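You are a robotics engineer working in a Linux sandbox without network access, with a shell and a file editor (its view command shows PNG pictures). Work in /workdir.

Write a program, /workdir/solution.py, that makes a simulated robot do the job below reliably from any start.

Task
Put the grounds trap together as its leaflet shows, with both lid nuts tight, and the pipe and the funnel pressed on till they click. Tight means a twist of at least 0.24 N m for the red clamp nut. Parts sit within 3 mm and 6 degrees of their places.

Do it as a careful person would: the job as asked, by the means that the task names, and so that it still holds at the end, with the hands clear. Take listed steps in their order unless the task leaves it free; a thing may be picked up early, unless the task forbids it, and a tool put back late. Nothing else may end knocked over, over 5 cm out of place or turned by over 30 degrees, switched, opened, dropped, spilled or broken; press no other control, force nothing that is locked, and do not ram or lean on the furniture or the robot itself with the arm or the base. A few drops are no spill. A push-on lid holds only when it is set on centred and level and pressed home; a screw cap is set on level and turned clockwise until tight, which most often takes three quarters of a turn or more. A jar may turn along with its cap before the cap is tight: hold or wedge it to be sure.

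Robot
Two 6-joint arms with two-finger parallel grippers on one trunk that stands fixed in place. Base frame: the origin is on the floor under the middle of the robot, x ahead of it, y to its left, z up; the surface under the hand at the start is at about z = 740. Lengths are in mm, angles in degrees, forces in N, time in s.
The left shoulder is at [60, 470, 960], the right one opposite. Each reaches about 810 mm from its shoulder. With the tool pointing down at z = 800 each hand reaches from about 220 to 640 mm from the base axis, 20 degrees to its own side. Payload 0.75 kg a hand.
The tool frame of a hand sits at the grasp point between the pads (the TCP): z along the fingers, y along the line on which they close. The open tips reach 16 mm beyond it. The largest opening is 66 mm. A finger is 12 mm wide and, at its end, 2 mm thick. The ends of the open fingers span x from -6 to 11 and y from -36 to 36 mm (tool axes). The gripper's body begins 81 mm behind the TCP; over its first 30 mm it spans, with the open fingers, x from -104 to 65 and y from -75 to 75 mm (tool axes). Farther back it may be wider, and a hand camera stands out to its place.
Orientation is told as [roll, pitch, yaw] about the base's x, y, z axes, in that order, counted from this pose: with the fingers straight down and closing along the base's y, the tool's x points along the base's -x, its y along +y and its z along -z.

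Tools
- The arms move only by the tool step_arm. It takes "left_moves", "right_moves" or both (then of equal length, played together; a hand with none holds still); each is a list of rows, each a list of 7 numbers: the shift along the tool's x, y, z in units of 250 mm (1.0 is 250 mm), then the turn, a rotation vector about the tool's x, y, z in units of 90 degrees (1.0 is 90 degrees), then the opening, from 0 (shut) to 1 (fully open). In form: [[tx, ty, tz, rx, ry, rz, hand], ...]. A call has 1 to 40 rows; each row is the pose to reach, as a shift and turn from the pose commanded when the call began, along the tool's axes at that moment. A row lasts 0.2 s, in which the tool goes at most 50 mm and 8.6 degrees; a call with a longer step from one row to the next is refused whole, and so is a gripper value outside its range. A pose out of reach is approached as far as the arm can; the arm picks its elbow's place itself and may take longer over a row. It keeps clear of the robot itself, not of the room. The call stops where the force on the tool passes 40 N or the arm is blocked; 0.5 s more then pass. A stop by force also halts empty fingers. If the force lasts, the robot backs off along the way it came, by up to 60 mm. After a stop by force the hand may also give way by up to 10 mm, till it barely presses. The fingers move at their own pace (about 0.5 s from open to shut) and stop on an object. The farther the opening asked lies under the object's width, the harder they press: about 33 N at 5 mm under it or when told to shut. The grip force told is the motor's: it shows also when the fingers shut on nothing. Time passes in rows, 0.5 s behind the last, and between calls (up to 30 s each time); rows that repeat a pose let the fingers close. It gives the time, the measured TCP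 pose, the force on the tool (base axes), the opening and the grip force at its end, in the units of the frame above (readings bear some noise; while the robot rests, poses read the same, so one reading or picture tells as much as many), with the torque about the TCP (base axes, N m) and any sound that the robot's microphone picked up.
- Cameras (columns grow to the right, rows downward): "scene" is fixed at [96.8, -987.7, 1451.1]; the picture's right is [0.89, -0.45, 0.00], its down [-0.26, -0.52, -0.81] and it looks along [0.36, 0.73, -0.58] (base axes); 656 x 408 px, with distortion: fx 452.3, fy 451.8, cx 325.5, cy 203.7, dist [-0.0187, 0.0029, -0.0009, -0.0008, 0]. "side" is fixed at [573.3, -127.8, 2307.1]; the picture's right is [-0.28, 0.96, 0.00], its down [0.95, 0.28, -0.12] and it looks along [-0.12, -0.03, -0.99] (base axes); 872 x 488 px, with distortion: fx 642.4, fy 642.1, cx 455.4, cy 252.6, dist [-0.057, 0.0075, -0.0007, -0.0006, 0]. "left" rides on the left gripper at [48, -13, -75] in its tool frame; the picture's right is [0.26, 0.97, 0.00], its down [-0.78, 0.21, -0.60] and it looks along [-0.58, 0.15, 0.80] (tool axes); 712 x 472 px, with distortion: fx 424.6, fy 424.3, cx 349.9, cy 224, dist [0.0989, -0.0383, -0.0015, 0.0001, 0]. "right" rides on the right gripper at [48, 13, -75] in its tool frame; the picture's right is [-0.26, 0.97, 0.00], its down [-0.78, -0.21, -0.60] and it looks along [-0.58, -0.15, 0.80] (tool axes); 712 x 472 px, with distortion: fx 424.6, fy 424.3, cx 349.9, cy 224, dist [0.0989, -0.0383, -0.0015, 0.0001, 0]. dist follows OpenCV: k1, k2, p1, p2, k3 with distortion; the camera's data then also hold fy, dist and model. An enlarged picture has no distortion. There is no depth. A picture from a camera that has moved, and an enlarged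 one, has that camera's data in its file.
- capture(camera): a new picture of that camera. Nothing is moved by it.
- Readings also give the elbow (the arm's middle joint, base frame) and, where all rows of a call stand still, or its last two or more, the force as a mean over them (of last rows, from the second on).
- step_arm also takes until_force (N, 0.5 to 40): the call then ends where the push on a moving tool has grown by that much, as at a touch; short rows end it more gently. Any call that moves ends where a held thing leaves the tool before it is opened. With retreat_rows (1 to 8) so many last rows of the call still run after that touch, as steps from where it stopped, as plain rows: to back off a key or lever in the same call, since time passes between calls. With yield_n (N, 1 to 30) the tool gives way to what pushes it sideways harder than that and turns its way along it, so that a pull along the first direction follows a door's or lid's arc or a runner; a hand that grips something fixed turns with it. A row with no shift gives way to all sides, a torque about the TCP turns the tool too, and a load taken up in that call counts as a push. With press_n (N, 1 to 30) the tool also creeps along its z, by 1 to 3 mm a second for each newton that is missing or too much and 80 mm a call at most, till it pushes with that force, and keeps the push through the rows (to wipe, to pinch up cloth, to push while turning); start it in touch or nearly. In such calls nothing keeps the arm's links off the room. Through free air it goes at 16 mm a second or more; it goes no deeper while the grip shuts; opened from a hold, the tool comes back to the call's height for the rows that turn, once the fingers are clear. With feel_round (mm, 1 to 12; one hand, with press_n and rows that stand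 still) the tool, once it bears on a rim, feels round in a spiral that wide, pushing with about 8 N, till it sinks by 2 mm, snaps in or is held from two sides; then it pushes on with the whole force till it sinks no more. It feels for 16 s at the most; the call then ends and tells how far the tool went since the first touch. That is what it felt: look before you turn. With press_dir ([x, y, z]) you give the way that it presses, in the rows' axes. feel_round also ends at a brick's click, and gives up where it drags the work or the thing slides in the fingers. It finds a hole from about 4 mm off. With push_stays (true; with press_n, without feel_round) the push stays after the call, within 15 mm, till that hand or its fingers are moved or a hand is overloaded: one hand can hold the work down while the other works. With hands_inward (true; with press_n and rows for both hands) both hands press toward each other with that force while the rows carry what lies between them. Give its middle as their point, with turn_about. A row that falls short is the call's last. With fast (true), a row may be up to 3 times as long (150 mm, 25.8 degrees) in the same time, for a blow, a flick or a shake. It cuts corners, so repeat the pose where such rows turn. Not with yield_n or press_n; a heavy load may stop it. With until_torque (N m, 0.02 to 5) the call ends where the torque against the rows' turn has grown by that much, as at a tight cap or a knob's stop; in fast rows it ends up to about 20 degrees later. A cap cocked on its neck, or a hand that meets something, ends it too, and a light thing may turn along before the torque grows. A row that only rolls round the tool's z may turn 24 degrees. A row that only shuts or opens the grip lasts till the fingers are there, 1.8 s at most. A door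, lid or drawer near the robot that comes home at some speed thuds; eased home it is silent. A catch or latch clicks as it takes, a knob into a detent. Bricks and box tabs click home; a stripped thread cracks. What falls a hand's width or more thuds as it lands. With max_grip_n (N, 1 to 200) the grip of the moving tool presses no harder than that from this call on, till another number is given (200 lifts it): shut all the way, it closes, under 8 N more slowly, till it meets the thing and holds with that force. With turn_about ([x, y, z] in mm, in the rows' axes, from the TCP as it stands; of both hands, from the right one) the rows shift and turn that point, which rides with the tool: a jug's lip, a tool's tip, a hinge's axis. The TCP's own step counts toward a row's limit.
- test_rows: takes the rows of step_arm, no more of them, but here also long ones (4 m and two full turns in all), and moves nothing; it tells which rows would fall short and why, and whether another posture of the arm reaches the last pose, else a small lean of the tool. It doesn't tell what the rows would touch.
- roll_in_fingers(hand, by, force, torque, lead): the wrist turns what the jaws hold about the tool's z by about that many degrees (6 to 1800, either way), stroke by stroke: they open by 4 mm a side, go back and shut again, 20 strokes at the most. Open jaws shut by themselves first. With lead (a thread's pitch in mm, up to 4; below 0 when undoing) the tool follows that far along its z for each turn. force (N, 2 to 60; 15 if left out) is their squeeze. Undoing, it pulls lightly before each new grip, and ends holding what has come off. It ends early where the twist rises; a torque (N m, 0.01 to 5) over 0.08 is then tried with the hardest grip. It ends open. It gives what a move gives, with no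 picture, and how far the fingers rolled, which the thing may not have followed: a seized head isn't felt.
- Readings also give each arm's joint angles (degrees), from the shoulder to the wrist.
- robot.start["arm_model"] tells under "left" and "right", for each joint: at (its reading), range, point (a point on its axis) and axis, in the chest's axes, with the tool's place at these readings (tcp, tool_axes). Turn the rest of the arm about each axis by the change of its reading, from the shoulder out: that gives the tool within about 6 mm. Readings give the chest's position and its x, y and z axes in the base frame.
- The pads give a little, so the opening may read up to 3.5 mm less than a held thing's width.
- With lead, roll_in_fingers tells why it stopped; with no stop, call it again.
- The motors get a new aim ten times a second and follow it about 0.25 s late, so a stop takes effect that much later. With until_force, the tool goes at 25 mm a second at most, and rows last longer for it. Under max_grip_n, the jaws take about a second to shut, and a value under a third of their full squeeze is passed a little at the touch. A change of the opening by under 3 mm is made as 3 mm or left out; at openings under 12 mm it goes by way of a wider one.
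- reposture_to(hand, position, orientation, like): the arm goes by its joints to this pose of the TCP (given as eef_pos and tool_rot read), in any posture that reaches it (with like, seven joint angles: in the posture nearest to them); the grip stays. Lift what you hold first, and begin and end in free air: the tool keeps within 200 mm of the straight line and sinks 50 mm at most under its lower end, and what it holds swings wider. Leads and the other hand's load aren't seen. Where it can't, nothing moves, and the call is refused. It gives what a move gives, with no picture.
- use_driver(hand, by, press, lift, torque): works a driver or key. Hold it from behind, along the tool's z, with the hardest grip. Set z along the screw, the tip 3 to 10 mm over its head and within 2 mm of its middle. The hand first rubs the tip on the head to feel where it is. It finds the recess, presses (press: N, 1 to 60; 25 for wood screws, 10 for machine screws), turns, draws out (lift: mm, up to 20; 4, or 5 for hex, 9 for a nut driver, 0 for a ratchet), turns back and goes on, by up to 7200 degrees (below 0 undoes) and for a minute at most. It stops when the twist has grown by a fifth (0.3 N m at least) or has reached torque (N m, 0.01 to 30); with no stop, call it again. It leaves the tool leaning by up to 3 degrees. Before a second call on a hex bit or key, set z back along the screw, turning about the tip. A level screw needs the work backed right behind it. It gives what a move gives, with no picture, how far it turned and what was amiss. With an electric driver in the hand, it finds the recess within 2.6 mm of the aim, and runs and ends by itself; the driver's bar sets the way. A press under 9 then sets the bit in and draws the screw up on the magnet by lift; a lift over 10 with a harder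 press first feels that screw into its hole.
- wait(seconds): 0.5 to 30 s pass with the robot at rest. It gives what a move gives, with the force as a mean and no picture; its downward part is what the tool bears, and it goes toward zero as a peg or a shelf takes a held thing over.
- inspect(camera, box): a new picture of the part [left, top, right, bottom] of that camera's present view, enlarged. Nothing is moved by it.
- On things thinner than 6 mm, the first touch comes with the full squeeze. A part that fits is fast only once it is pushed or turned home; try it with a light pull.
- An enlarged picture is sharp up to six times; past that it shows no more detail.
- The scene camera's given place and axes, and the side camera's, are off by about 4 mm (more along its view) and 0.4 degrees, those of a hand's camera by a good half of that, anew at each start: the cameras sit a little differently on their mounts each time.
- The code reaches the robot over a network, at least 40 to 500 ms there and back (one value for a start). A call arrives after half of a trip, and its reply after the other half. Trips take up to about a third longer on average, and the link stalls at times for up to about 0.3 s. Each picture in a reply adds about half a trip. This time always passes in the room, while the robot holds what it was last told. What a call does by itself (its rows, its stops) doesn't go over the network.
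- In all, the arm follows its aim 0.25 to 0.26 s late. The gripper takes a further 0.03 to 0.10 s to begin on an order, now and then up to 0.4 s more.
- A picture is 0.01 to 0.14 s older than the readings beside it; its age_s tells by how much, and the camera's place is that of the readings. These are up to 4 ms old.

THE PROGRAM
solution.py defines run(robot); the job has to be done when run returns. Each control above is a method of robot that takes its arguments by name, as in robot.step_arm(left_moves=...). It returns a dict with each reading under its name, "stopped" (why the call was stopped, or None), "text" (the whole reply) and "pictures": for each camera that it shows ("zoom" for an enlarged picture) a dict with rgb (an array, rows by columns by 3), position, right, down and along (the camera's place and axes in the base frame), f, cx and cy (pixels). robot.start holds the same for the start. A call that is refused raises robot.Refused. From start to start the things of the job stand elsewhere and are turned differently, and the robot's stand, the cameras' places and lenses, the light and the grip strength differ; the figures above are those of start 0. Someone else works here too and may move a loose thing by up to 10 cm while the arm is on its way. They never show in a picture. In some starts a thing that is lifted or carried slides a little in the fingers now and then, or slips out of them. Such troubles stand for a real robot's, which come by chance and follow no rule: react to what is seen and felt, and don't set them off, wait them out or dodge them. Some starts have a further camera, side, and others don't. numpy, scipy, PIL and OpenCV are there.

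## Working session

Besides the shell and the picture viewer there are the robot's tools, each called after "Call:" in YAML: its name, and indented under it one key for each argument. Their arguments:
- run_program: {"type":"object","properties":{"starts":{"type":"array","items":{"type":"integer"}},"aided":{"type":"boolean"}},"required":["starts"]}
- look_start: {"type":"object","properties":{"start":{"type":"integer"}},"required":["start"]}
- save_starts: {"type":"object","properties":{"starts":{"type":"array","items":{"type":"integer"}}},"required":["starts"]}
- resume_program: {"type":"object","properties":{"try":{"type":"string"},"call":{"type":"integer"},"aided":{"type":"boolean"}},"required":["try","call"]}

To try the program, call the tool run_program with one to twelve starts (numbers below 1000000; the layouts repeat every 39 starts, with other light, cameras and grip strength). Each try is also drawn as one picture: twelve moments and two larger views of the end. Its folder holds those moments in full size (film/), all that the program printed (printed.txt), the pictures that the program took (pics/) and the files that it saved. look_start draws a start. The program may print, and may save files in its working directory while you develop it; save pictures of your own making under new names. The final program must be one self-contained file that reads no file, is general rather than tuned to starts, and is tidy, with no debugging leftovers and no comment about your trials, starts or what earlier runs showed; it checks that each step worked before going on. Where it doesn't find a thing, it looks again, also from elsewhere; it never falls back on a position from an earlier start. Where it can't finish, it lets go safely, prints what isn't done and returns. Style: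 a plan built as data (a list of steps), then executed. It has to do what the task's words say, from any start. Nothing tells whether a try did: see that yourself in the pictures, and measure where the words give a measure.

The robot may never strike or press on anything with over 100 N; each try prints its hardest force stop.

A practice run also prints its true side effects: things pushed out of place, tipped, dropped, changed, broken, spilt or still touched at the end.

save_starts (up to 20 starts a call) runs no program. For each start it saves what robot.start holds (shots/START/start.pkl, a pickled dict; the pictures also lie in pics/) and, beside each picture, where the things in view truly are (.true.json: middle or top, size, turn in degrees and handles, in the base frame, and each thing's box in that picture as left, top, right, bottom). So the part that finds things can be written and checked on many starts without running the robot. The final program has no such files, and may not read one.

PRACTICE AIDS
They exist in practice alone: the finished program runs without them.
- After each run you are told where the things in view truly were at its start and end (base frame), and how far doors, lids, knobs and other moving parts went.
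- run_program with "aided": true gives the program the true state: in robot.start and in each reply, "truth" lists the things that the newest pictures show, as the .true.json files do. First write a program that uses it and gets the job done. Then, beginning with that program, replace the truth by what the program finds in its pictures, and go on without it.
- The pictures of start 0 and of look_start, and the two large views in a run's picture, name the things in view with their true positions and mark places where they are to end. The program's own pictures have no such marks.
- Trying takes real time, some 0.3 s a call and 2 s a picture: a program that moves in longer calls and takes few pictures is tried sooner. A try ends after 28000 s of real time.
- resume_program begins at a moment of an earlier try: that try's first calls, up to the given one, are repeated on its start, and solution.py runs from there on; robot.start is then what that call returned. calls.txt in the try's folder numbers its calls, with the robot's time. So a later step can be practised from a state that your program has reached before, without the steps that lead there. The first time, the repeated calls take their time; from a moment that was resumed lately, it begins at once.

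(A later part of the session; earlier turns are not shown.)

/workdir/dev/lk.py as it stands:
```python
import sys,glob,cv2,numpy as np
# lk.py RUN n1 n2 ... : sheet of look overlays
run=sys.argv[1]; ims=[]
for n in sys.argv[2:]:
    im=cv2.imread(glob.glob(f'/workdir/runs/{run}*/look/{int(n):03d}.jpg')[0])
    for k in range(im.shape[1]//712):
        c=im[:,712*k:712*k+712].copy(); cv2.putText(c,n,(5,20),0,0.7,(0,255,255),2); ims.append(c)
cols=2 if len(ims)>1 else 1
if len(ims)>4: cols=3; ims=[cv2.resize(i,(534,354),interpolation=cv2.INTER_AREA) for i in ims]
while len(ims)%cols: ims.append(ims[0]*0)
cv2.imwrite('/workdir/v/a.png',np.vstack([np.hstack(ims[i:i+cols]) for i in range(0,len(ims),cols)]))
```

```bash
cd /workdir; grep -H -e 'pushed in grip' -e 'pressed' -e '] tips' -e '] pushed [TF]' runs/0{2[5-9],3*,40}_*/dbg.txt | cut -c6-170; sed -n '/def push/,/^    def roll/p' src/g_arm.py
```

```text
025_start9/dbg.txt:[141] pushed in grip False [-1.  -0.9  0.5  0.2  0.8  0.3] TRUE [98.7  0.3 81. ] yaw 118.0 tilt 180.0
025_start9/dbg.txt:[149] tips [ 0.2  0.7 -1.   0.1  0.  -0. ] [-0.5  0.6  1.5] 21.8
025_start9/dbg.txt:[158] pushed False [-0.2  2.  -0.8  0.4  0.  -0.3] [ 1.1 -0.7 -1.7] 21.8
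025_start9/dbg.txt:[208] pushed in grip True [-0.6 -1.1 -1.9 -0.1 -0.4 -0.4] TRUE [98.7  0.3 79. ] yaw -104.0 tilt 0.0
029_start45/dbg.txt:[212] pushed in grip True [-1.8  2.  -1.2  0.7 -0.4  0.2] TRUE [99.3  0.7 79. ] yaw -140.0 tilt 0.0
029_start45/dbg.txt:[216] pressed True TRUE [99.3  0.7 79. ] yaw -140.0 tilt 0.0
029_start45/dbg.txt:[483] pushed in grip True [-4.2  2.2 -2.9  1.9  1.5 -0.1] TRUE [-86.2  -1.5 166. ] yaw -157.0 tilt 1.0
029_start45/dbg.txt:[487] pressed True TRUE [-86.2  -1.5 160. ] yaw -157.0 tilt 0.0
034_start6/dbg.txt:[179] pushed in grip False TRUE [99.7  0.2 79. ] yaw -163.0 tilt 180.0
034_start6/dbg.txt:[186] tips [ 0.5 -1.9 -4.9 -0.8  0.2  0.3] [-0.9  1.2 -0.4] 21.8
034_start6/dbg.txt:[195] pushed False [-0.2 -2.1 -3.9 -0.8  0.9  0.7] [ 0.1 -1.  -1.6] 21.8
034_start6/dbg.txt:[198] pressed False TRUE [98.7  0.  79. ] yaw -163.0 tilt 180.0
034_start6/dbg.txt:[237] pushed in grip True TRUE [98.7  0.  79. ] yaw 168.0 tilt 0.0
034_start6/dbg.txt:[240] pressed True TRUE [98.7  0.  79. ] yaw 168.0 tilt 0.0
034_start6/dbg.txt:[479] pushed in grip False TRUE [-85.2  -3.4 169. ] yaw -99.0 tilt 8.0
034_start6/dbg.txt:[486] tips [ 0.6  1.7  0.5  0.4 -0.1 -0.1] [-2.   3.3 -1.3] 38.8
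034_start6/dbg.txt:[491] pushed True [-3.8  5.  -2.8  2.4  1.4 -0.5] [-0.7  0.4 -1.6] 38.8
034_start6/dbg.txt:[494] pressed True TRUE [-83.5  -1.2 160. ] yaw -90.0 tilt 0.0
035_start55/dbg.txt:[238] pushed in grip True TRUE [98.3 -1.  79. ] yaw 172.0 tilt 0.0
035_start55/dbg.txt:[242] pressed True TRUE [98.3 -1.  79. ] yaw 172.0 tilt 0.0
036_start94/dbg.txt:[153] pushed in grip False TRUE [99.7 -0.4 79. ] yaw -120.0 tilt 180.0
036_start94/dbg.txt:[161] tips [ 0.2 -0.1  0.3  0.1 -0.  -0.1] [ 0.7 -0.2  3.9] 22.4
036_start94/dbg.txt:[170] pushed False [ 0.2  0.3  0.5 -0.   0.1  0.1] [-0.6  0.8  3.1] 22.0
036_start94/dbg.txt:[173] pressed False TRUE [99.7 -0.4 79. ] yaw -120.0 tilt 180.0
036_start94/dbg.txt:[213] pushed in grip True TRUE [99.7  1.  79. ] yaw 99.0 tilt 0.0
036_start94/dbg.txt:[215] pressed True TRUE [99.7  1.  79. ] yaw 99.0 tilt 0.0
036_start94/dbg.txt:[481] pushed in grip False TRUE [-84.9  -0.1 161. ] yaw -45.0 tilt 0.0
036_start94/dbg.txt:[487] tips [ 0.4 -0.2 -2.4 -0.1  0.1 -0.1] [-0.1 -0.1  2.8] 38.1
036_start94/dbg.txt:[491] pushed True [-0.3  0.6 -3.9  0.3  0.5  0.3] [ 0.8 -2.4 -2.4] 38.0
036_start94/dbg.txt:[494] pressed True TRUE [-84.9  -0.1 160. ] yaw -43.0 tilt 0.0
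037_start43/dbg.txt:[178] pushed in grip False TRUE [99.1 -0.2 79. ] yaw 164.0 tilt 179.0
037_start43/dbg.txt:[189] tips [ 0.9 -2.6 -1.1 -1.2 -0.2  0.3] [ 0.6 -0.9  0.1] 21.8
037_start43/dbg.txt:[198] pushed False [ 2.5 -3.  -1.  -3.3  0.4  2.1] [-0.2  0.5 -0.1] 21.8
037_start43/dbg.txt:[201] pressed False TRUE [99.2 -0.9 79. ] yaw 165.0 tilt 180.0
037_start43/dbg.txt:[245] pushed in grip False TRUE [95.3  0.4 82. ] yaw 179.0 tilt 7.0
037_start43/dbg.txt:[253] tips [ 0.7 -0.9 -1.5 -0.3 -0.2  0. ] [-0.8 -0.3  4.5] 21.8
037_start43/dbg.txt:[257] pushed True [ 1.3 -3.4 -0.6 -1.9 -1.5 -0.6] [ 0.7 -2.1  0.2] 21.8
037_start43/dbg.txt:[260] pressed True TRUE [99.2 -0.9 79. ] yaw 172.0 tilt 0.0
037_start43/dbg.txt:[526] pushed in grip True TRUE [-84.2  -0.1 160. ] yaw 112.0 tilt 0.0
037_start43/dbg.txt:[530] pressed True TRUE [-84.2  -0.1 160. ] yaw 112.0 tilt 0.0
037_start60/dbg.txt:[149] pushed in grip True TRUE [99.   0.6 79. ] yaw -60.0 tilt 0.0
037_start60/dbg.txt:[153] pressed True TRUE [99.   0.6 79. ] yaw -60.0 tilt 0.0
037_start60/dbg.txt:[413] pushed in grip False TRUE [-85.9  -1.4 161. ] yaw -44.0 tilt 1.0
037_start60/dbg.txt:[420] tips [ 0.7  0.9  0.5  0.2 -0.1 -0.1] [1.6 1.3 4.6] 39.0
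037_start60/dbg.txt:[429] pushed False [ 1.8  3.5 -0.2  1.  -0.3 -0.1] [0.3 0.  6.6] 38.5
037_start60/dbg.txt:[432] pressed False TRUE [-85.9  -1.4 161. ] yaw -35.0 tilt 0.0
037_start60/dbg.txt:[462] pushed in grip False TRUE [-85.9  -1.4 161. ] yaw 175.0 tilt 0.0
037_start60/dbg.txt:[468] tips [-1.8  1.2  1.2 -0.   0.1 -0.1] [-0.9  0.9  2.2] 39.0
037_start60/dbg.txt:[477] pushed False [-2.6  3.2  1.   0.6  0.6  0.3] [-0.3  0.   7.9] 39.0
037_start60/dbg.txt:[480] pressed False TRUE [-85.9  -1.4 161. ] yaw 169.0 tilt 0.0
037_start60/dbg.txt:[508] pushed in grip True TRUE [-85.9  -1.4 160. ] yaw 17.0 tilt 0.0
037_start60/dbg.txt:[512] pressed True TRUE [-85.9  -1.4 160. ] yaw 17.0 tilt 0.0
038_start86/dbg.txt:[221] pushed in grip True TRUE [99. -1. 79.] yaw -180.0 tilt 0.0
038_start86/dbg.txt:[225] pressed True TRUE [99. -1. 79.] yaw -180.0 tilt 0.0
038_start92/dbg.txt:[159] pushed in grip False TRUE [99.3 -1.  79. ] yaw 171.0 tilt 180.0
038_start92/dbg.txt:[168] tips [-1.7 -4.8 -7.  -1.1  0.6  0.4] [-2.  -0.6  1.2] 19.2
038_start92/dbg.txt:[177] pushed False [ 0.1 -8.9 -5.1 -3.4 -0.2  0.1] [-0.9  0.4  0.6] 19.2
038_start92/dbg.txt:[180] pressed False TRUE [99.7  0.3 79. ] yaw 173.0 tilt 180.0
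038_start92/dbg.txt:[231] pushed in grip False TRUE [98.8 -0.1 79. ] yaw 129.0 tilt 180.0
038_start92/dbg.txt:[240] tips [-1.  -4.1 -6.8 -1.   0.2 -0. ] [0.4 0.6 0.8] 19.2
038_start92/dbg.txt:[249] pushed False [-0.  -8.3 -4.4 -3.2 -0.8 -0.9] [-0.7  2.   0.6] 19.2
038_start92/dbg.txt:[252] pressed False TRUE [99.3  1.2 79. ] yaw 130.0 tilt 179.0
038_start92/dbg.txt:[299] pushed in grip True TRUE [98.8 -0.1 79. ] yaw -129.0 tilt 0.0
038_start92/dbg.txt:[302] pressed True TRUE [99.7  0.3 79. ] yaw -129.0 tilt 0.0
038_start92/dbg.txt:[562] pushed in grip True TRUE [-84.1  -0.2 160. ] yaw -88.0 tilt 0.0
038_start92/dbg.txt:[566] pressed True TRUE [-84.1  -0.2 160. ] yaw -88.0 tilt 0.0
040_start125/dbg.txt:[220] pushed in grip True TRUE [99.  -0.3 79. ] yaw 60.0 tilt 0.0
040_start125/dbg.txt:[224] pressed True TRUE [99.  -0.3 79. ] yaw 60.0 tilt 0.0
040_start125/dbg.txt:[483] pushed in grip True TRUE [-85.6   0.8 160. ] yaw -84.0 tilt 0.0
040_start125/dbg.txt:[487] pressed True TRUE [-85.6   0.8 160. ] yaw -83.0 tilt 0.0
040_start78/dbg.txt:[190] pushed in grip False TRUE [99.3 -1.1 79. ] yaw -112.0 tilt 180.0
040_start78/dbg.txt:[200] tips [ 2.8  3.8  7.5  0.5 -0.1  0.1] [-1.5  4.   0.2] 19.8
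040_start78/dbg.txt:[202] pushed False [ 1.6  8.1 -1.   1.6  0.7  0.1] [ 1.3 -2.6  1.1] 19.2
040_start78/dbg.txt:[205] pressed False TRUE [107.3  -0.5  85. ] yaw -119.0 tilt 164.0
040_start89/dbg.txt:[196] pushed in grip True TRUE [98.5  0.5 79. ] yaw 170.0 tilt 0.0
040_start89/dbg.txt:[200] pressed True TRUE [98.5  0.5 79. ] yaw 170.0 tilt 0.0
040_start89/dbg.txt:[445] pushed in grip True TRUE [-83.6  -0.2 160. ] yaw 120.0 tilt 0.0
040_start89/dbg.txt:[448] pressed True TRUE [-83.6  -0.2 160. ] yaw 120.0 tilt 0.0
040_start95/dbg.txt:[132] pushed in grip False TRUE [98.7  0.8 79. ] yaw 170.0 tilt 180.0
040_start95/dbg.txt:[143] tips [ 0.1 -4.7 -3.  -1.6 -0.2 -0. ] [ 0.2  0.7 -0.3] 18.8
040_start95/dbg.txt:[152] pushed False [  3.  -10.5  -2.8  -4.4  -1.2  -0.2] [-0.9 -0.6  0.5] 18.8
040_start95/dbg.txt:[155] pressed False TRUE [99.   1.3 79. ] yaw 169.0 tilt 180.0
040_start95/dbg.txt:[195] pushed in grip True TRUE [99.   1.3 79. ] yaw -141.0 tilt 0.0
040_start95/dbg.txt:[199] pressed True TRUE [99.   1.3 79. ] yaw -140.0 tilt 0.0
040_start95/dbg.txt:[450] pushed in grip True TRUE [-83.2   0.3 160. ] yaw -153.0 tilt 0.0
040_start95/dbg.txt:[453] pressed True TRUE [-83.2   0.3 160. ] yaw -153.0 tilt 0.0
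    def push(self, limit, give):
        """Push straight down, harder and harder, till something snaps or the tool has sunk by give."""
        start, height, exerted = self.q, self.tool()[2, 3], np.zeros(3)
        way = np.sign(self.strain(start, -Z).round(2))
        for wanted in (*range(8, limit, 4), limit, limit):
            exerted += np.clip(self.force - Z * wanted, -8, 8) * (0.5, 0.5, 0.8)
            aim = start + self.strain(start, exerted) - self.friction.offset(self.links.loads(start), way)
            if 'snap' in self.sounds or height - self.tool()[2, 3] > give or self.send([aim] * 2):
                break
        self.ease()
        return 'snap' in self.sounds

    def stay(self, rows=2, **options):
        """Hold the commanded pose for some rows."""
        return self.command([self.commanded] * rows, **options)

    def ease(self):
        """Stop pushing, and stay put."""
        self.send([self.q - self.friction.offset(self.links.loads(self.q), 0)])

    def roll(self, angle, step=23.5, **options):
```

```bash
cd /workdir; cat dev/lt.py; timeout 60 python3 dev/lt.py runs/040_start78 182 205 left pipe | cut -c1-200; grep -n -A16 "def press_with_tips" old/src_1730/m_steps.py; grep -n -A14 -e "def pipe_shape" -e "def funnel_shape" -e "def finger_hulls" src/*.py | cut -d- -f3- | cut -c1-150
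```

```text
# lt.py RUNDIR a b side [thing]  : call log with truth
exec(open('/workdir/dev/lib.py').read())
d,a,b,side=sys.argv[1],int(sys.argv[2]),int(sys.argv[3]),sys.argv[4]; names=sys.argv[5:]
log,_=pickle.load(open(f'/workdir/runs/{d}/log.pkl','rb'))
for n,name,kw,r in log:
    if a<=n<=b and side+'_eef_pos' in r:
        rows=kw.get(side+'_moves')
        tr=[(t['centre'],t['yaw'],t.get('tilt')) for t in r.get('truth') or [] if any(x in t['name'] for x in names)]
        print(n,name[:6],len(rows) if rows else '', (np.array(rows[-1])*([250]*3+[90]*3+[66])).round(1).tolist() if rows else '',r[side+'_eef_pos'],r[side+'_opening'],'F',r[side+'_force'],(r['stopped'] or '')[:18],r.get('heard') or '',*tr)
216:def press_with_tips(arm, part):
217-    """Set both fingertips into the mouth of a part and push it down."""
218-    draw_back(arm, 45)
219-    arm.grip(part.width - 17)
220-    part.refresh()
221-    above = arm.tool()
222-    mouth = part.centre() + Z * part.middle[2]
223-    goal = pose(mouth, above[:3, :3]) @ pose((-9, 0, -15))
224-    arm.move(shifted(goal, Z * 5), tolerance=1)
225-    arm.feel(shifted(goal, -Z * 16), 1.5, 7)
226-    dbg('tips', np.r_[gap(goal, arm.tool())], arm.force, arm.opening)
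227-    snapped = arm.push(32, 12)
228-    dbg('pushed', snapped, np.r_[gap(goal, arm.tool())], arm.force, arm.opening)
229-    arm.grip(part.width - 24)
230-    return snapped
231-
232-
src/c_parts.py:114:def pipe_shape():
    shape = Shape((1, 0, 0))
    for z in (0, 70):
        shape.ring(0, 0, z, 19.3, 28)
        shape.ring(0, 0, z, 16.4, 22, -1)
        shape.cone(0, 0, z, 16.4, z, 19.3)
    shape.cone(0, 0, 0, 19.5, 70, 19.5, 16)
    return shape


src/c_parts.py:124:def funnel_shape():
    shape = Shape((0, -0.5, -1))
    shape.ring(0, 0, 50, 27.9, 32, 1)
    shape.ring(0, 0, 50, 25.3, 28)
    shape.ring(0, 0, 0, 16.6, 20, 1)
    shape.cone(0, 0, 0, 16.6, 20, 16.6, 5, 1)
    shape.cone(0, 0, 20, 16.6, 45, 27.9, 6, 1)
    shape.cone(0, 0, 45, 27.9, 50, 27.9, 2, 1)
    return shape


def nut_shape():
    shape = Shape((0, 1, 0))
    shape.ring(0, 0, 15.5, 16.2, 30, 1)
    shape.ring(0, 0, 5.5, 16.4, 30, 1)

src/g_arm.py:41:def finger_hulls(opening):
    """Corners of convex pieces that cover the fingers, in the tool's axes."""
    blade = [(-0.7, 0, 15), (9.5, 0, 15), (9, 2.4, 15), (-26, 7, -55), (22.1, 30.4, -50), (30, 0, -52), (-26, 30, -55)]
    root = [(x, y, z) for x, z in ((33, -55), (29, -49), (-26, -55), (-20, -78), (26, -72)) for y in (1, 34)]
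    return [(np.array(corners, float) + Y * opening / 2) * (1, side, 1) for side in (-1, 1) for corners in (blade, root)]


def body_hulls(side):
    """The same for the gripper's rail, its camera, the bracket opposite, and the wrist."""
    bracket = [(x, y, z) for x, z in ((-20, -135), (-70, -140), (-110, -119), (-96, -94), (-20, -113)) for y in (-23, 23)]
    return [corners_of((-21, -75, -102), (21, 75, -76)), corners_of((25, -13 * side - 12, -96), (65, -13 * side + 12, -68)),
            np.array(bracket, float), corners_of((-34, -34, -235), (34, 34, -102))]


def scatter(hull, spacing):Traceback (most recent call last):
  File "/workdir/dev/lt.py", line 4, in <module>
    log,_=pickle.load(open(f'/workdir/runs/{d}/log.pkl','rb'))
                      ~~~~^^^^^^^^^^^^^^^^^^^^^^^^^^^^^^^^^^^
FileNotFoundError: [Errno 2] No such file or directory: '/workdir/runs/runs/040_start78/log.pkl'
```

```bash
cd /workdir; timeout 60 python3 dev/lt.py 040_start78 182 205 left pipe | cut -c1-200; timeout 60 python3 dev/lt.py 040_start95 123 155 left pipe | cut -c1-200
```

```text
182 step_a 21 [5.3, -5.0, 41.4, 0.8, 1.6, -0.2, 0.0] [308.8, -38.1, 834.1] 37.4 F [0.3, -0.6, 1.9] stopped in row 19   ([309.0, -34.0, 819.0], 153.0, 180)
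183 step_a 2 [2.4, -3.7, 18.1, 0.6, 0.7, -0.3, 0.0] [308.9, -37.9, 834.0] 37.4 F [2.6, -2.5, 15.4]   ([309.0, -34.0, 819.0], 153.0, 180)
184 step_a 2 [-1.2, 2.9, -4.9, -0.4, -0.6, -0.1, 0.0] [308.8, -38.0, 834.0] 37.4 F [-1.7, 3.8, 7.0]   ([309.0, -34.0, 819.0], 153.0, 180)
185 step_a 2 [4.0, -2.5, 10.7, 0.7, 1.3, 0.0, 0.0] [308.9, -38.0, 834.0] 37.4 F [0.5, -1.0, 17.8]   ([309.0, -34.0, 819.0], 153.0, 180)
186 step_a 2 [0.5, -0.4, 2.4, 0.1, 0.2, 0.0, 0.0] [308.9, -38.0, 834.0] 37.4 F [-1.6, 2.7, 16.3]   ([309.0, -34.0, 819.0], 153.0, 180)
187 step_a 2 [3.3, -2.7, 10.0, 0.6, 1.2, 0.1, 0.0] [309.0, -37.9, 834.0] 37.4 F [-0.4, 4.5, 20.0]   ([309.0, -34.0, 819.0], 153.0, 180)
188 step_a 2 [4.8, -0.6, 10.8, 0.6, 1.4, -0.1, 0.0] [309.1, -37.2, 831.5] 37.2 F [-0.4, 0.7, 20.6]   ([309.0, -34.0, 819.0], 153.0, 180)
189 step_a 2 [2.9, -2.2, 9.8, 0.6, 1.1, 0.1, 0.0] [309.7, -31.2, 818.8] 36.2 F [1.5, -1.3, 20.5]   ([309.0, -34.0, 819.0], 153.0, 180)
190 step_a 1 [-10.9, 9.5, -45.4, -2.4, -5.5, -0.8, 0.0] [309.4, -32.0, 818.4] 35.6 F [0.7, 0.1, -0.8]   ([309.0, -35.0, 819.0], 154.0, 180)
191 step_a 2 [0.0, 0.0, 0.0, 0.0, 0.0, 0.0, 55.0] [309.0, -33.4, 817.4] 54.6 F [2.4, -4.3, -0.1]   ([309.0, -35.0, 819.0], 153.0, 180)
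192 step_a 8 [-3.8, 3.3, -58.1, -0.8, -1.8, -1.0, 55.0] [308.7, -36.1, 863.7] 54.6 F [0.0, -3.0, -1.8]   ([309.0, -35.0, 819.0], 153.0, 180)
193 repost   [309.2, -36.0, 864.0] 54.6 F [-1.1, 2.2, -0.4]   ([309.0, -35.0, 819.0], 153.0, 180)
194 step_a 2 [0.0, 0.0, 0.0, 0.0, 0.0, 0.0, 19.0] [309.4, -35.9, 864.5] 35.6 F [-1.3, 1.5, -1.0]   ([309.0, -36.0, 820.0], 153.0, 178)
195 step_a 4 [-10.8, 0.1, -7.9, -0.2, 0.0, -0.2, 19.0] [309.5, -45.0, 872.6] 33.6 F [-1.9, 5.7, -1.5]   ([309.0, -42.0, 827.0], 144.0, 167)
196 step_a 4 [-1.3, -0.6, 0.5, 0.0, -0.1, 0.3, 19.0] [311.4, -42.8, 873.1] 20.6 F [-1.1, 7.3, 6.3]   ([310.0, -44.0, 826.0], 147.0, 163)
197 step_a 4 [-1.9, -1.3, 0.6, 0.0, -0.4, -0.0, 19.0] [311.4, -42.8, 873.1] 20.6 F [-6.6, 20.6, -2.6]   ([310.0, -44.0, 826.0], 147.0, 163)
198 step_a 4 [-1.7, -1.5, 0.6, 0.0, -0.4, -0.0, 19.0] [311.6, -43.0, 873.0] 20.6 F [-7.2, 21.8, 0.9]   ([310.0, -45.0, 826.0], 147.0, 163)
199 step_a 4 [-1.4, -1.3, 0.4, 0.0, -0.3, 0.0, 19.0] [312.0, -44.5, 873.6] 20.6 F [-1.3, 13.7, 10.6]   ([310.0, -46.0, 826.0], 147.0, 163)
200 step_a 18 [1.8, -6.6, 36.4, 0.8, 1.0, 0.0, 19.0] [311.9, -43.4, 873.6] 19.8 F [-1.5, 4.0, 0.2] stopped in row 3 (  ([310.0, -46.0, 826.0], 147.0, 163)
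201 step_a 2 [7.6, -4.0, 21.5, 1.3, 2.8, 0.0, 19.0] [311.0, -37.9, 864.9] 19.2 F [-2.3, 5.1, -0.6] stopped in row 2 (  ([308.0, -45.0, 825.0], 146.0, 164)
202 step_a 1 [-2.2, -0.7, -3.3, -0.1, -0.6, 0.0, 19.0] [310.7, -38.7, 865.1] 19.2 F [1.3, -2.6, 1.1]   ([309.0, -45.0, 825.0], 147.0, 164)
203 step_a 2 [0.0, 0.0, 0.0, 0.0, 0.0, 0.0, 15.0] [310.6, -38.5, 865.4] 15.2 F [-2.8, 5.4, -1.1]   ([309.0, -45.0, 825.0], 147.0, 164)
204 step_a 11 [-1.9, 2.1, -54.9, 0.3, 0.9, -0.4, 15.0] [311.2, -43.8, 928.5] 15.2 F [-3.2, 7.1, -1.1]   ([309.0, -45.0, 825.0], 147.0, 164)
205 repost   [311.3, -43.9, 928.7] 15.2 F [1.7, -4.8, 1.2]   ([309.0, -45.0, 825.0], 147.0, 164)
123 step_a 2 [16.2, -5.5, 11.9, 1.2, 1.2, -0.4, 0.0] [290.9, -108.4, 817.0] 36.9 F [-1.6, 4.3, 6.2]   ([298.0, -108.0, 820.0], 61.0, 177)
124 step_a 2 [9.8, -3.6, 5.6, 0.8, 1.0, -0.2, 0.0] [291.0, -107.7, 816.5] 36.9 F [-0.5, 4.5, 14.5]   ([298.0, -107.0, 820.0], 60.0, 178)
125 step_a 2 [4.5, -0.4, 1.3, 0.2, 0.4, -0.1, 0.0] [291.5, -106.8, 815.6] 36.9 F [-2.0, 4.6, 18.8]   ([298.0, -106.0, 819.0], 60.0, 180)
126 step_a 2 [3.4, -1.9, 2.0, 0.4, 0.4, -0.0, 0.0] [291.4, -106.8, 815.6] 36.9 F [-0.1, 3.4, 15.8]   ([298.0, -106.0, 819.0], 60.0, 180)
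127 step_a 2 [12.9, -3.3, 6.6, 0.8, 1.3, -0.4, 0.0] [291.5, -106.7, 815.6] 36.9 F [2.6, -4.0, 23.9]   ([298.0, -106.0, 819.0], 60.0, 180)
128 step_a 2 [4.5, 0.1, 2.2, 0.1, 0.4, -0.2, 0.0] [291.6, -106.7, 815.5] 36.9 F [-0.7, 0.0, 24.8]   ([298.0, -106.0, 819.0], 60.0, 180)
129 step_a 2 [9.3, -4.3, 6.7, 0.8, 1.0, -0.2, 0.0] [291.6, -106.7, 815.2] 36.9 F [2.4, -3.0, 29.4]   ([298.0, -106.0, 819.0], 60.0, 180)
130 step_a 2 [5.6, -0.2, 2.7, 0.2, 0.5, -0.2, 0.0] [291.6, -106.6, 815.0] 36.9 F [-0.5, -3.1, 29.9]   ([298.0, -106.0, 819.0], 60.0, 180)
131 step_a 2 [3.3, -3.1, 4.1, 0.5, 0.4, -0.0, 0.0] [291.5, -106.6, 813.9] 36.9 F [1.9, -4.0, 30.4]   ([298.0, -106.0, 819.0], 60.0, 180)
132 step_a 2 [-67.4, 20.0, -49.2, -5.3, -7.2, 2.0, 0.0] [291.0, -106.9, 813.7] 36.9 F [-1.2, 3.6, 3.3]   ([298.0, -106.0, 819.0], 60.0, 180)
133 step_a 1 [-0.2, -0.4, 0.4, -0.1, -0.2, 0.0, 0.0] [290.6, -107.3, 814.2] 36.9 F [0.0, 5.3, 0.7]   ([298.0, -107.0, 819.0], 60.0, 180)
134 step_a 2 [0.0, 0.0, 0.0, 0.0, 0.0, 0.0, 55.0] [291.1, -108.6, 815.3] 54.9 F [-0.4, 0.1, -0.2]  
135 step_a 8 [-6.5, 2.9, -52.8, -0.7, -0.8, 1.0, 55.0] [302.1, -81.3, 847.6] 54.9 F [2.1, -3.4, -2.1]  
136 repost   [302.4, -81.4, 847.8] 54.9 F [1.8, -1.1, 0.1]  
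137 step_a 2 [0.0, 0.0, 0.0, 0.0, 0.0, 0.0, 19.0] [302.1, -81.4, 848.1] 18.8 F [-0.8, -0.1, -0.9]   ([298.0, -107.0, 820.0], 58.0, 178)
138 step_a 5 [-32.3, -0.2, 3.0, -0.2, -0.2, 0.2, 19.0] [302.5, -92.4, 855.5] 20.3 F [-2.5, 19.2, 0.0]   ([299.0, -114.0, 820.0], 60.0, 175)
139 step_a 4 [-13.1, -5.7, 2.6, 0.1, -1.3, 0.2, 19.0] [281.6, -112.8, 872.0] 18.8 F [-1.9, 2.4, 0.2]   ([299.0, -114.0, 819.0], 61.0, 180)
140 step_a 4 [5.6, 4.0, -2.5, -0.2, 0.5, -0.0, 19.0] [288.9, -108.5, 869.9] 18.8 F [1.2, -0.5, -0.5]   ([299.0, -114.0, 819.0], 61.0, 180)
141 step_a 4 [2.1, 1.1, -0.8, -0.0, 0.2, 0.1, 19.0] [289.7, -106.5, 867.8] 18.8 F [-0.2, 0.5, 0.2]   ([299.0, -114.0, 819.0], 61.0, 180)
142 step_a 4 [0.9, 0.8, -0.5, -0.0, 0.2, -0.0, 19.0] [291.7, -105.1, 868.7] 18.8 F [-0.6, 1.6, 0.4]   ([299.0, -114.0, 819.0], 61.0, 180)
143 step_a 18 [26.5, -3.8, 23.4, 0.7, 1.0, -0.5, 19.0] [292.1, -109.1, 859.1] 18.8 F [0.2, 0.7, -0.3] stopped in row 18   ([299.0, -114.0, 819.0], 60.0, 180)
144 step_a 2 [16.6, -4.1, 15.6, 0.8, 0.4, -0.1, 19.0] [293.5, -111.9, 856.7] 18.8 F [0.9, 2.6, 8.2]   ([299.0, -114.0, 819.0], 60.0, 180)
145 step_a 2 [7.3, -0.1, 2.3, 0.3, 0.7, -0.2, 19.0] [293.5, -111.7, 856.6] 18.6 F [-1.6, 2.9, 13.0]   ([299.0, -114.0, 819.0], 60.0, 180)
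146 step_a 2 [5.0, -2.5, 3.2, 0.5, 0.6, -0.1, 19.0] [293.5, -111.6, 856.6] 18.6 F [0.6, -1.3, 13.8]   ([299.0, -114.0, 819.0], 60.0, 180)
147 step_a 2 [8.3, -2.5, 5.1, 0.5, 0.8, -0.2, 19.0] [293.6, -111.6, 856.6] 18.6 F [-1.1, -1.1, 16.7]   ([299.0, -114.0, 819.0], 60.0, 180)
148 step_a 2 [8.9, -4.8, 7.1, 0.9, 1.0, -0.2, 19.0] [293.7, -111.6, 856.6] 18.6 F [1.4, -2.6, 22.6]   ([299.0, -114.0, 819.0], 60.0, 180)
149 step_a 2 [6.8, -1.5, 4.1, 0.4, 0.7, -0.2, 19.0] [293.7, -111.6, 856.6] 18.6 F [1.2, -1.2, 27.4]   ([299.0, -114.0, 819.0], 60.0, 180)
150 step_a 2 [6.3, -1.1, 3.4, 0.3, 0.6, -0.2, 19.0] [293.8, -111.6, 856.5] 18.6 F [1.4, -1.0, 29.6]   ([299.0, -114.0, 819.0], 60.0, 180)
151 step_a 2 [3.5, 0.2, 1.3, 0.1, 0.3, -0.1, 19.0] [293.8, -111.6, 856.5] 18.6 F [0.3, -1.2, 34.0]   ([299.0, -114.0, 819.0], 60.0, 180)
152 step_a 2 [-66.2, 18.8, -43.7, -5.2, -7.8, 2.9, 19.0] [294.5, -114.9, 859.1] 18.8 F [-0.9, -0.6, 0.5]   ([299.0, -115.0, 819.0], 60.0, 179)
153 step_a 2 [0.0, 0.0, 0.0, 0.0, 0.0, 0.0, 15.0] [295.0, -115.7, 859.4] 14.8 F [1.9, -3.2, 0.0]   ([299.0, -114.0, 819.0], 60.0, 180)
154 step_a 11 [-5.9, 4.3, -71.6, -1.3, -1.7, 1.1, 15.0] [312.0, -70.8, 899.5] 14.8 F [2.8, -3.9, -1.0]  
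155 repost   [312.0, -70.9, 899.8] 14.8 F [-1.2, 0.2, -0.3]  
```

```bash
cd /workdir; grep -n -B7 -A3 TROUBLE runs/040_start125/dbg.txt | cut -c1-200; echo; grep -n -B4 -A14 TROUBLE runs/040_start89/dbg.txt | cut -c1-200; grep -h leaflet runs/040*/dbg.txt | grep -v -e try -e checkp; grep -h END runs/040*/dbg.txt
```

```text
179-[211] lined up change 0.1 miss [ 1.9 -0.5  0.8] [-0.2 -0.2 -0.1] doubt [0.19, 0.19, 0.21, 0.13, 0.14, 0.64]
180-[212] aimed [-0.1 -0.5  0.1  0.4  0.3 -0.1]
181-[213] lowered standpipe [ 0.1 -0.4 -0.3  0.2  0.2 -0. ] F [-0.8 -0.9  5.6] TRUE [99.  -0.3 80. ] yaw 60.0 tilt 0.0
182-[220] pushed in grip True TRUE [99.  -0.3 79. ] yaw 60.0 tilt 0.0
183-[224] pressed True TRUE [99.  -0.3 79. ] yaw 60.0 tilt 0.0
184-[224] == checkpoint step (<function set_in at 0x7f1d408bd3a0>, 'white baffle') t=658 pics 48
185-[228] look 0.3s white  0.00(729) d0.0/0.0
186:[228] TROUBLE Missing('the white baffle is not where it was') 
187-[231]   try white baffle [517.4 448.4] 90 match 0.89 seen 322
188-[231]   try white baffle [517.  560.3] 90 match 0.00 seen 489
189-[234]   try white baffle [517.4 448.4] 90 match 0.90 seen 150
190-[234]   try white baffle [517.  560.3] 90 match 0.00 seen 639
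191-[237]   try white baffle [517.4 448.4] 90 match 0.58 seen 407
192-[237]   try white baffle [517.  560.3] 90 match 0.00 seen 194
193-[239] look 0.3s white  0.00(729) d0.0/0.0
194:[239] TROUBLE Missing('the white baffle is not where it was') 
195-[242]   try white baffle [517.1 448.9] 90 match 0.71 seen 319
196-[242]   try white baffle [516.7 560.8] 90 match 0.00 seen 501
197-[245]   try white baffle [517.1 448.9] 90 match 0.88 seen 158
--
275-[403] stroke t1142 -147 31.8 F [-1.5  0.3 -0.6] [-0.1, -0.04, -0.03] ['stopped in row 20 (left hand): the torque grew by the amount asked; the commanded pose is now the measured one'] TRUE [156.3 
276-[409] look 0.6s tank 0.70(110),0.78(188) d0.1/0.0 | lid 0.78(338),0.81(521) d0.2/0.0 | first  0.67(188),0.62(170) d1.3/0.0
277-[409] confirm first nut [-1.2 -0.2 -0.6] [0. 0. 0.] TRUE [156.3  -0.6 143. ] yaw -88.0 tilt 0.0 TRUE [-118.4 -179.7    8. ] yaw 12.0 tilt 0.0
278-[409] == checkpoint step (<function screw_on at 0x7f1d408bd6c0>, 'second nut') t=1150 pics 99
279-[411] look 0.2s second 0.64(192) d0.9/0.0
280-[416] grasp second nut left 0 16 miss [ 0.9  0.1  0.7 -0.  -0.4 -0.1] open 32.8 cost 8.8
281-[417] == checkpoint holding second nut t=1173 pics 100
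282:[421] TROUBLE Trouble('the right arm was stopped: it did not follow') 
283-[422] == checkpoint holding second nut t=1190 pics 100
284-[426] look 1.2s tank 0.57(45),0.73(48) d0.1/0.1 | lid 0.61(189),0.77(409) d0.4/0.2 | second 0.70(136),0.49(48) d0.8/0.8
285-[426] lined up change 0.5 miss [0.6 0.  1. ] [-0.5 -0.5 -0.1] doubt [0.3, 0.27, 0.29, 0.74, 0.75, 0.64]

189-[285] look 0.5s tank 0.62(636),0.61(1680) d0.3/0.0 | basket 0.78(720),0.91(955) d1.5/0.2
190-[285] confirm basket [-1.6 -0.6 -0. ] [ 0.1  0.1 -0.2] TRUE [-78.1   1.6  80. ] yaw 0.0 tilt 0.0
191-[285] == checkpoint step (<function set_in at 0x7f09d63093a0>, 'lid') t=726 pics 73
192-[288] look 0.2s lid 0.00(592) d0.0/0.0
193:[288] TROUBLE Missing('the lid is not where it was') 
194-[290]   try lid [ 384. -150.] 0 match 0.87 seen 1328
195-[290]   try lid [ 378. -162.] 11 match 0.72 seen 1328
196-[290]   try lid [ 516. -150.] 4 match 0.00 seen 1387
197-[290]   try lid [ 474. -234.] 172 match 0.00 seen 1511
198-[290]   try lid [ 386.2 -152.4] 0 match 0.86 seen 1328
199-[290]   try lid [ 386.2 -152.4] -180 match 0.59 seen 1562
200-[292] look 0.3s lid 0.90(591) d0.4/0.2
201-[298] grasp lid right 5 0 miss [-1.4  0.4 -2.2 -0.2  0.1 -0.1] open 13.4 cost 14.4
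202-[299] == checkpoint holding lid t=759 pics 76
203-[305] look 0.9s tank 0.57(789),0.00(0) d1.1/0.2 | lid 0.62(604),0.76(112) d0.8/0.8
204-[305] lined up change 2.0 miss [ 0.7  0.5 -5. ] [ 0.5  0.4 -0. ] doubt [0.62, 0.34, 0.56, 0.14, 0.16, 0.16]
205-[308] look 0.3s tank 0.59(740),0.00(0) d0.4/0.0 | lid 0.65(634),0.79(105) d0.4/0.1
206-[308] lined up change 0.3 miss [-0.3 -1.  -5.1] [-0.2  0.1 -0. ] doubt [0.51, 0.27, 0.49, 0.11, 0.13, 0.12]
207-[311] aimed [-0.1  0.2  0.1  0.  -0.   0.1]
[77] leaflet True [666.  -95.2 740.6] -87.38654698053625
[50] leaflet True [ 800.7 -417.5  740.9] -87.40184898483473
[76] leaflet True [795.3  33.1 740. ] -91.39815071262107
[58] leaflet True [ 724.2 -361.1  740.3] -90.73421694265058
[490] END t=1392 pics 113 cpu 161
[274] END t=687 pics 74 cpu 165
[450] END t=1168 pics 105 cpu 184
[455] END t=1076 pics 89 cpu 136
```

```bash
cd /workdir; python3 dev/lk.py 040_start125 228 239; sed -n 196,203p runs/040_start125/dbg.txt | cut -c1-150; timeout 60 python3 dev/lt.py 040_start125 417 426 right | cut -c1-220; timeout 60 python3 dev/lt.py 040_start125 417 426 left | cut -c1-220; sed -n '/^class Arm/,/def path_to/p' src/g_arm.py
```

```text
[242]   try white baffle [516.7 560.8] 90 match 0.00 seen 501
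[245]   try white baffle [517.1 448.9] 90 match 0.88 seen 158
[245]   try white baffle [516.7 560.8] 90 match 0.00 seen 642
[248]   try white baffle [517.1 448.9] 90 match 0.81 seen 340
[248]   try white baffle [516.7 560.8] 90 match 0.00 seen 196
[250] look 0.3s white  0.80(715) d0.8/0.2
[255] grasp white baffle left 1 1 miss [-0.5  0.   0.1  0.   0.2  0. ] open 12.0 cost 6.4
[256] == checkpoint holding white baffle t=728 pics 63
417 step_a   [371.4, -80.8, 1068.7] 65.8 F [0.3, -0.1, -0.5]  
418 step_a   [371.4, -80.8, 1068.7] 65.8 F [-0.6, -0.3, 0.7]  
419 step_a   [371.4, -80.8, 1068.7] 65.8 F [0.1, -0.5, 0.1]  
420 step_a 13 [-181.8, -78.8, 93.2, 104.9, -2.0, -118.6, 66.0] [326.6, -14.7, 869.5] 65.8 F [-2.4, -5.1, 0.1]  
421 step_a 14 [-221.5, 98.7, -166.5, 84.5, 64.2, -105.1, 66.0] [236.4, 204.4, 1036.7] 65.8 F [0.4, 5.1, 1.1]  
422 repost   [236.7, 204.1, 1036.3] 65.8 F [0.3, 0.5, -1.5]  
423 step_a   [236.7, 204.1, 1036.9] 65.8 F [0.0, 1.1, -0.9]  
424 step_a   [236.6, 204.2, 1037.5] 65.8 F [0.0, -0.4, -0.8]  
417 step_a 9 [0.9, -2.3, -40.4, 0.4, 0.2, 0.2, 0.0] [356.1, 481.7, 799.1] 32.8 F [2.3, -0.5, -0.9]  
418 step_a 23 [104.6, -159.0, -127.1, -0.8, 0.9, -45.0, 0.0] [509.6, 379.8, 929.0] 32.8 F [-1.2, 0.2, -1.0]  
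419 step_a 5 [-0.9, -1.2, 14.0, 0.0, -0.0, -0.1, 0.0] [510.9, 380.2, 914.5] 32.8 F [0.6, -1.1, 0.3]  
420 step_a   [510.9, 380.5, 914.6] 32.8 F [1.9, -1.3, -0.4]  
421 step_a   [510.9, 380.6, 914.7] 32.8 F [0.8, -0.2, -0.9]  
422 repost   [510.9, 380.6, 914.7] 32.8 F [1.2, -0.7, -0.3]  
423 step_a 6 [-0.0, -0.5, -14.0, -0.0, -0.0, 0.0, 0.0] [511.2, 381.9, 929.0] 32.8 F [0.4, 0.2, -0.1]  
424 step_a 5 [-0.5, -0.1, 14.0, -0.0, -0.0, -0.0, 0.0] [511.3, 382.0, 913.3] 32.8 F [3.6, -0.5, 0.1]  
class Arm:
    """One arm. Joint angles q are as the motors read; poses are where the fingers truly are."""

    ERRORS = [2.2] * 6 + [0, 0.6, 0.6, 0.25, 0.25, 0] + [0.8] * 3 + [0.25] * 3 + [1.2] * 3 + [0.12] * 3
    WOBBLE = [0.45] * 3 + [0.09] * 3
    STIFFNESS = np.array([2.5, 4.5, 5.5, 1.1, 2.8, 0.3])  # N m for a degree

    def __init__(self, robot, name, beliefs):
        start = robot.start
        self.robot, self.name, self.beliefs = robot, name, beliefs
        self.links, self.friction = Linkage(start['arm_model'][name], start['chest position']), Friction()
        self.side = np.sign(self.links.shoulder[1])
        self.errors, self.wobble = Numbers(beliefs, self.ERRORS), Numbers(beliefs, self.WOBBLE)
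        self.q = self.links.angles(start[name + '_joint angles'])
        self.read(start)
        self.commanded, self.in_step = self.links.forward(self.q), False
        self.asked, self.held, self.other, self.sounds = OPEN, None, None, ''
        self.parked = np.array([20 * self.side, -30, 90, 0, 110, 0])
        self.lens = Lens(start['pictures'][name], np.eye(4))
        self.told_mount = inv(self.links.forward(self.q)) @ camera_pose(start['pictures'][name])
        self.mount = self.measure_mount(start['pictures'][name])
        self.finger_points = np.vstack([scatter(hull, 7) for hull in finger_hulls(0)[2:]])
        self.body_points = np.vstack([scatter(hull, 14) for hull in body_hulls(self.side)])

    def measure_mount(self, picture):
        """The camera's pose on the tool, from where it sees its own fingers."""
        beliefs = Beliefs()
        camera, fingers = Body(beliefs), Body(beliefs, finger_shape(self.opening))
        camera.put(self.told_mount, [3.5] * 3 + [0.25] * 3)
        beliefs.lock(View(picture, camera.locate), fingers, ())
        return camera.value

    def read(self, reply):
        """Take over a reply's readings."""
        turn = Rotation.from_euler('xyz', reply[self.name + '_tool_rot'], degrees=True).as_matrix()
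        self._moved_to(self.links.angles(reply[self.name + '_joint angles']), 0.04,
                       pose(reply[self.name + '_eef_pos'], turn @ DOWN))
        self.reply, self.opening = reply, reply[self.name + '_opening']
        self.force, self.torque = np.array(reply[self.name + '_force']), np.array(reply[self.name + '_torque'])

    def read_picture(self, picture):
        """Take over the pose that a picture of this arm's camera was made from; the joints creep at rest."""
        self._moved_to(self.q, 1.0, camera_pose(picture) @ inv(self.told_mount))

    def _moved_to(self, q, spread, T):
        """Joint angles and the tool's pose together are finer than either."""
        miss = np.r_[gap(self.links.forward(q), T)]
        J, weights = self.links.jacobian(q), np.repeat([0.15, 0.05], 3) ** -2.0
        q = q + np.linalg.solve(J.T @ (J * weights[:, None]) + np.eye(6) / spread ** 2, J.T @ (weights * miss))
        keep = np.exp(-np.abs(q - self.q).max() / 20)
        self.q, self.wobble.value = q, self.wobble.value * keep
        self.beliefs.reset(self.wobble, self.wobble.spread * np.sqrt(1 - keep ** 2), keep)

    def _corrections(self):
        offsets, sag, tool, base = self.errors.value.reshape(4, 6)
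        lean = rot(base[3:])
        return (offsets, sag, pose(tool[:3], rot(tool[3:])),
                pose(base[:3] + self.links.shoulder - lean @ self.links.shoulder, lean))

    def _true_chain(self, q):
        offsets, sag, tool, base = self._corrections()
        loads = self.links.loads(q)
        axes, points, T = self.links.chain(q + offsets + sag * loads)
        T = base @ T @ tool
        return loads, axes, points, pose(T[:3, 3] + self.wobble.value[:3], rot(self.wobble.value[3:]) @ T[:3, :3])

    def locate(self, q=None):
        """The tool's true pose at joint angles q, and its twist for a change in each belief."""
        loads, axes, points, T = self._true_chain(self.q if q is None else q)
        joints, J = np.c_[np.radians(np.cross(points, axes)), axes].T, self.beliefs.no_twist()
        J[:, self.errors.slot] = np.hstack([joints, joints * loads, twists(T[:3, 3], T[:3, :3]), twists(points[0])])
        J[:, self.wobble.slot] = twists(T[:3, 3])
        return T, J

    def tool(self, q=None):
        return self._true_chain(self.q if q is None else q)[-1]

    def locate_camera(self, q):
        T, J = self.locate(q)
        return T @ self.mount, J

    def joints_for(self, T):
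        """Joint angles for one true pose or many, and the reach to spare (below 0: out of reach)."""
        offsets, sag, tool, base = self._corrections()
        T = np.array(T)
        T[..., :3, 3] -= self.wobble.value[:3]
        T[..., :3, :3] = rot(-self.wobble.value[3:]) @ T[..., :3, :3]
        q, spare = self.links.inverse(inv(base) @ T @ inv(tool))
        q = q - offsets - sag * self.links.loads(q - offsets)
        q[..., 5] = wrap(q[..., 5])
        room = np.minimum(q - self.links.low, self.links.high - q).min(-1) - 5
        room = np.minimum(room, np.minimum(q[..., 4] - 15, 110 - np.abs(q[..., 3])))
        return q, np.minimum(np.minimum(spare - 3, 10 * room), 10 * (q[..., 2] - self.links.crook - 9))

    def hand_points(self, opening):
        """Points all over the hand, in the tool's axes."""
        finger = self.finger_points + Y * opening / 2
        return np.vstack([finger, finger * (1, -1, 1), self.body_points])

    def balls(self, q):
        """Centres and radii of balls that cover the arm and its hand."""
        _, points, T = self.links.chain(q + self.errors.value[:6])
        hand = [(0, 0, -15), (0, -40, -75), (0, 40, -75), (45, 0, -90), (-70, 0, -115), (0, 0, -150)]
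        centres = np.vstack([np.linspace(points[0], points[2], 6), np.linspace(points[2], points[3], 6), apply(T, hand)])
        return centres, np.array([60] * 7 + [50] * 5 + [45, 55, 55, 40, 50, 60], float)

    def call(self, control, **arguments):
        try:
            reply = control(**arguments)
        except self.robot.Refused as refusal:
            raise Trouble(f'the robot refused a call: {refusal}') from None
        self.sounds += str(reply.get('heard', ''))
        for arm in (self, self.other):
            arm.read(reply)

    def command(self, poses, **options):
        """One call, with a row for each pose; gives the robot's reason if it stopped."""
        path, steps = [self.commanded, *poses], inv(self.commanded) @ np.array(poses)
        turns = np.unwrap([rotvec(step) for step in steps], period=360, axis=0)
        rows = np.c_[steps[:, :3, 3] / 250, turns / 90, np.full(len(steps), self.asked / OPEN)].tolist()
        self.call(self.robot.step_arm, **{self.name + '_moves': rows}, **options)
        stopped = self.reply['stopped'] or ('out of reach' if 'out of reach' in self.reply['text'] else None)
        self.commanded = path[-1]
        if stopped or 'press_n' in options:
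            self.commanded, self.in_step = self._left_at(path, stopped), False
        if self.held and self.asked == 0 and self.opening < self.held.width - 7:
            part, self.held = self.held, None
            part.rest(part.locate()[0], 0)
            raise Missing(part, 'slipped out of the fingers')
        return stopped

    def send(self, aims, **options):
        """Command the aims (joint angles), a row or more for each."""
        poses = [self.commanded]
        for aim in aims:
            last, T = poses[-1], self.links.forward(aim)
            shift, turn = gap(last, T)
            count = int(max(norm(shift) / 48, norm(turn) / 8.3) / (2.5 if options.get('fast') else 1)) + 1
            poses += [between(last, T, (k + 1) / count) for k in range(count)]
        while len(poses) > 1:
            some = list(itertools.takewhile(lambda T: norm(gap(poses[0], T)[1]) < 170, poses[1:39]))
            corner = bool(options.get('fast')) and len(some) + 1 < len(poses)
            stopped = self.command(some + some[-1:] * 2 * corner, **options)
            if stopped:
                return stopped
            poses = poses[len(some):]
        return None

    def _left_at(self, path, stopped):
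        """The commanded pose after a call that stopped or pressed: it lies above the measured one by the arm's sag."""
        aim = self.q - 0.8 * self.friction.offset(self.links.loads(self.q), 0)
        here = self.links.forward(aim if stopped else aim + self.strain(self.q, -self.force))
        options = [between(a, b, share) for a, b in zip(path, path[1:]) for share in np.linspace(0, 1, 5)]
        return min(options, key=lambda T: norm(gap(T, here)[0])) if 'line' in str(stopped) else here

    def resync(self):
        """In free air, make the robot's commanded pose known again after a stop."""
        if not self.in_step:
            self.friction.forget_drift()
            T = self.links.forward(self.q - self.friction.offset(self.links.loads(self.q), 0))
            angles = Rotation.from_matrix(T[:3, :3] @ DOWN).as_euler('xyz', degrees=True)
            self.call(self.robot.reposture_to, hand=self.name, position=T[:3, 3].tolist(),
                      orientation=angles.tolist(), like=list(self.reply[self.name + '_joint angles']))
            self.commanded, self.in_step = T, True

    def strain(self, q, force):
        """How far the aims have to lie beyond joint angles q for the TCP to exert a force."""
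        return np.degrees(np.asarray(force) @ self.links.jacobian(q)[:3]) / 1000 / self.STIFFNESS

    def follow(self, path, free=True, forces=None, **options):
        """Lead the joints along a path of readings. In free air, they end at ease and teach their friction."""
        aims, last, way = [], self.q, np.zeros(6)
        for q in path:
            moves = np.abs(q - last) > 0.06
            way, last = np.where(moves, np.sign(q - last), way), np.where(moves, q, last)
            aims.append(q - self.friction.offset(self.links.loads(q), way))
        if forces is not None:
            aims = [aim + self.strain(q, force) for aim, q, force in zip(aims, path, forces)]
        loads = self.links.loads(path[-1])
        ease = [path[-1] - self.friction.offset(loads, 0)] * free
        stopped = self.send(aims + [aims[-1]] * 2 + ease, **options)
        if free and not stopped and np.abs(self.q - path[-1]).max() > 4:
            self.in_step, stopped = False, 'it did not follow'
        if free and not stopped:
            self.friction.learn(loads, way, self.q - path[-1])
        return stopped

    def path_to(self, goal, step, start=None):
```

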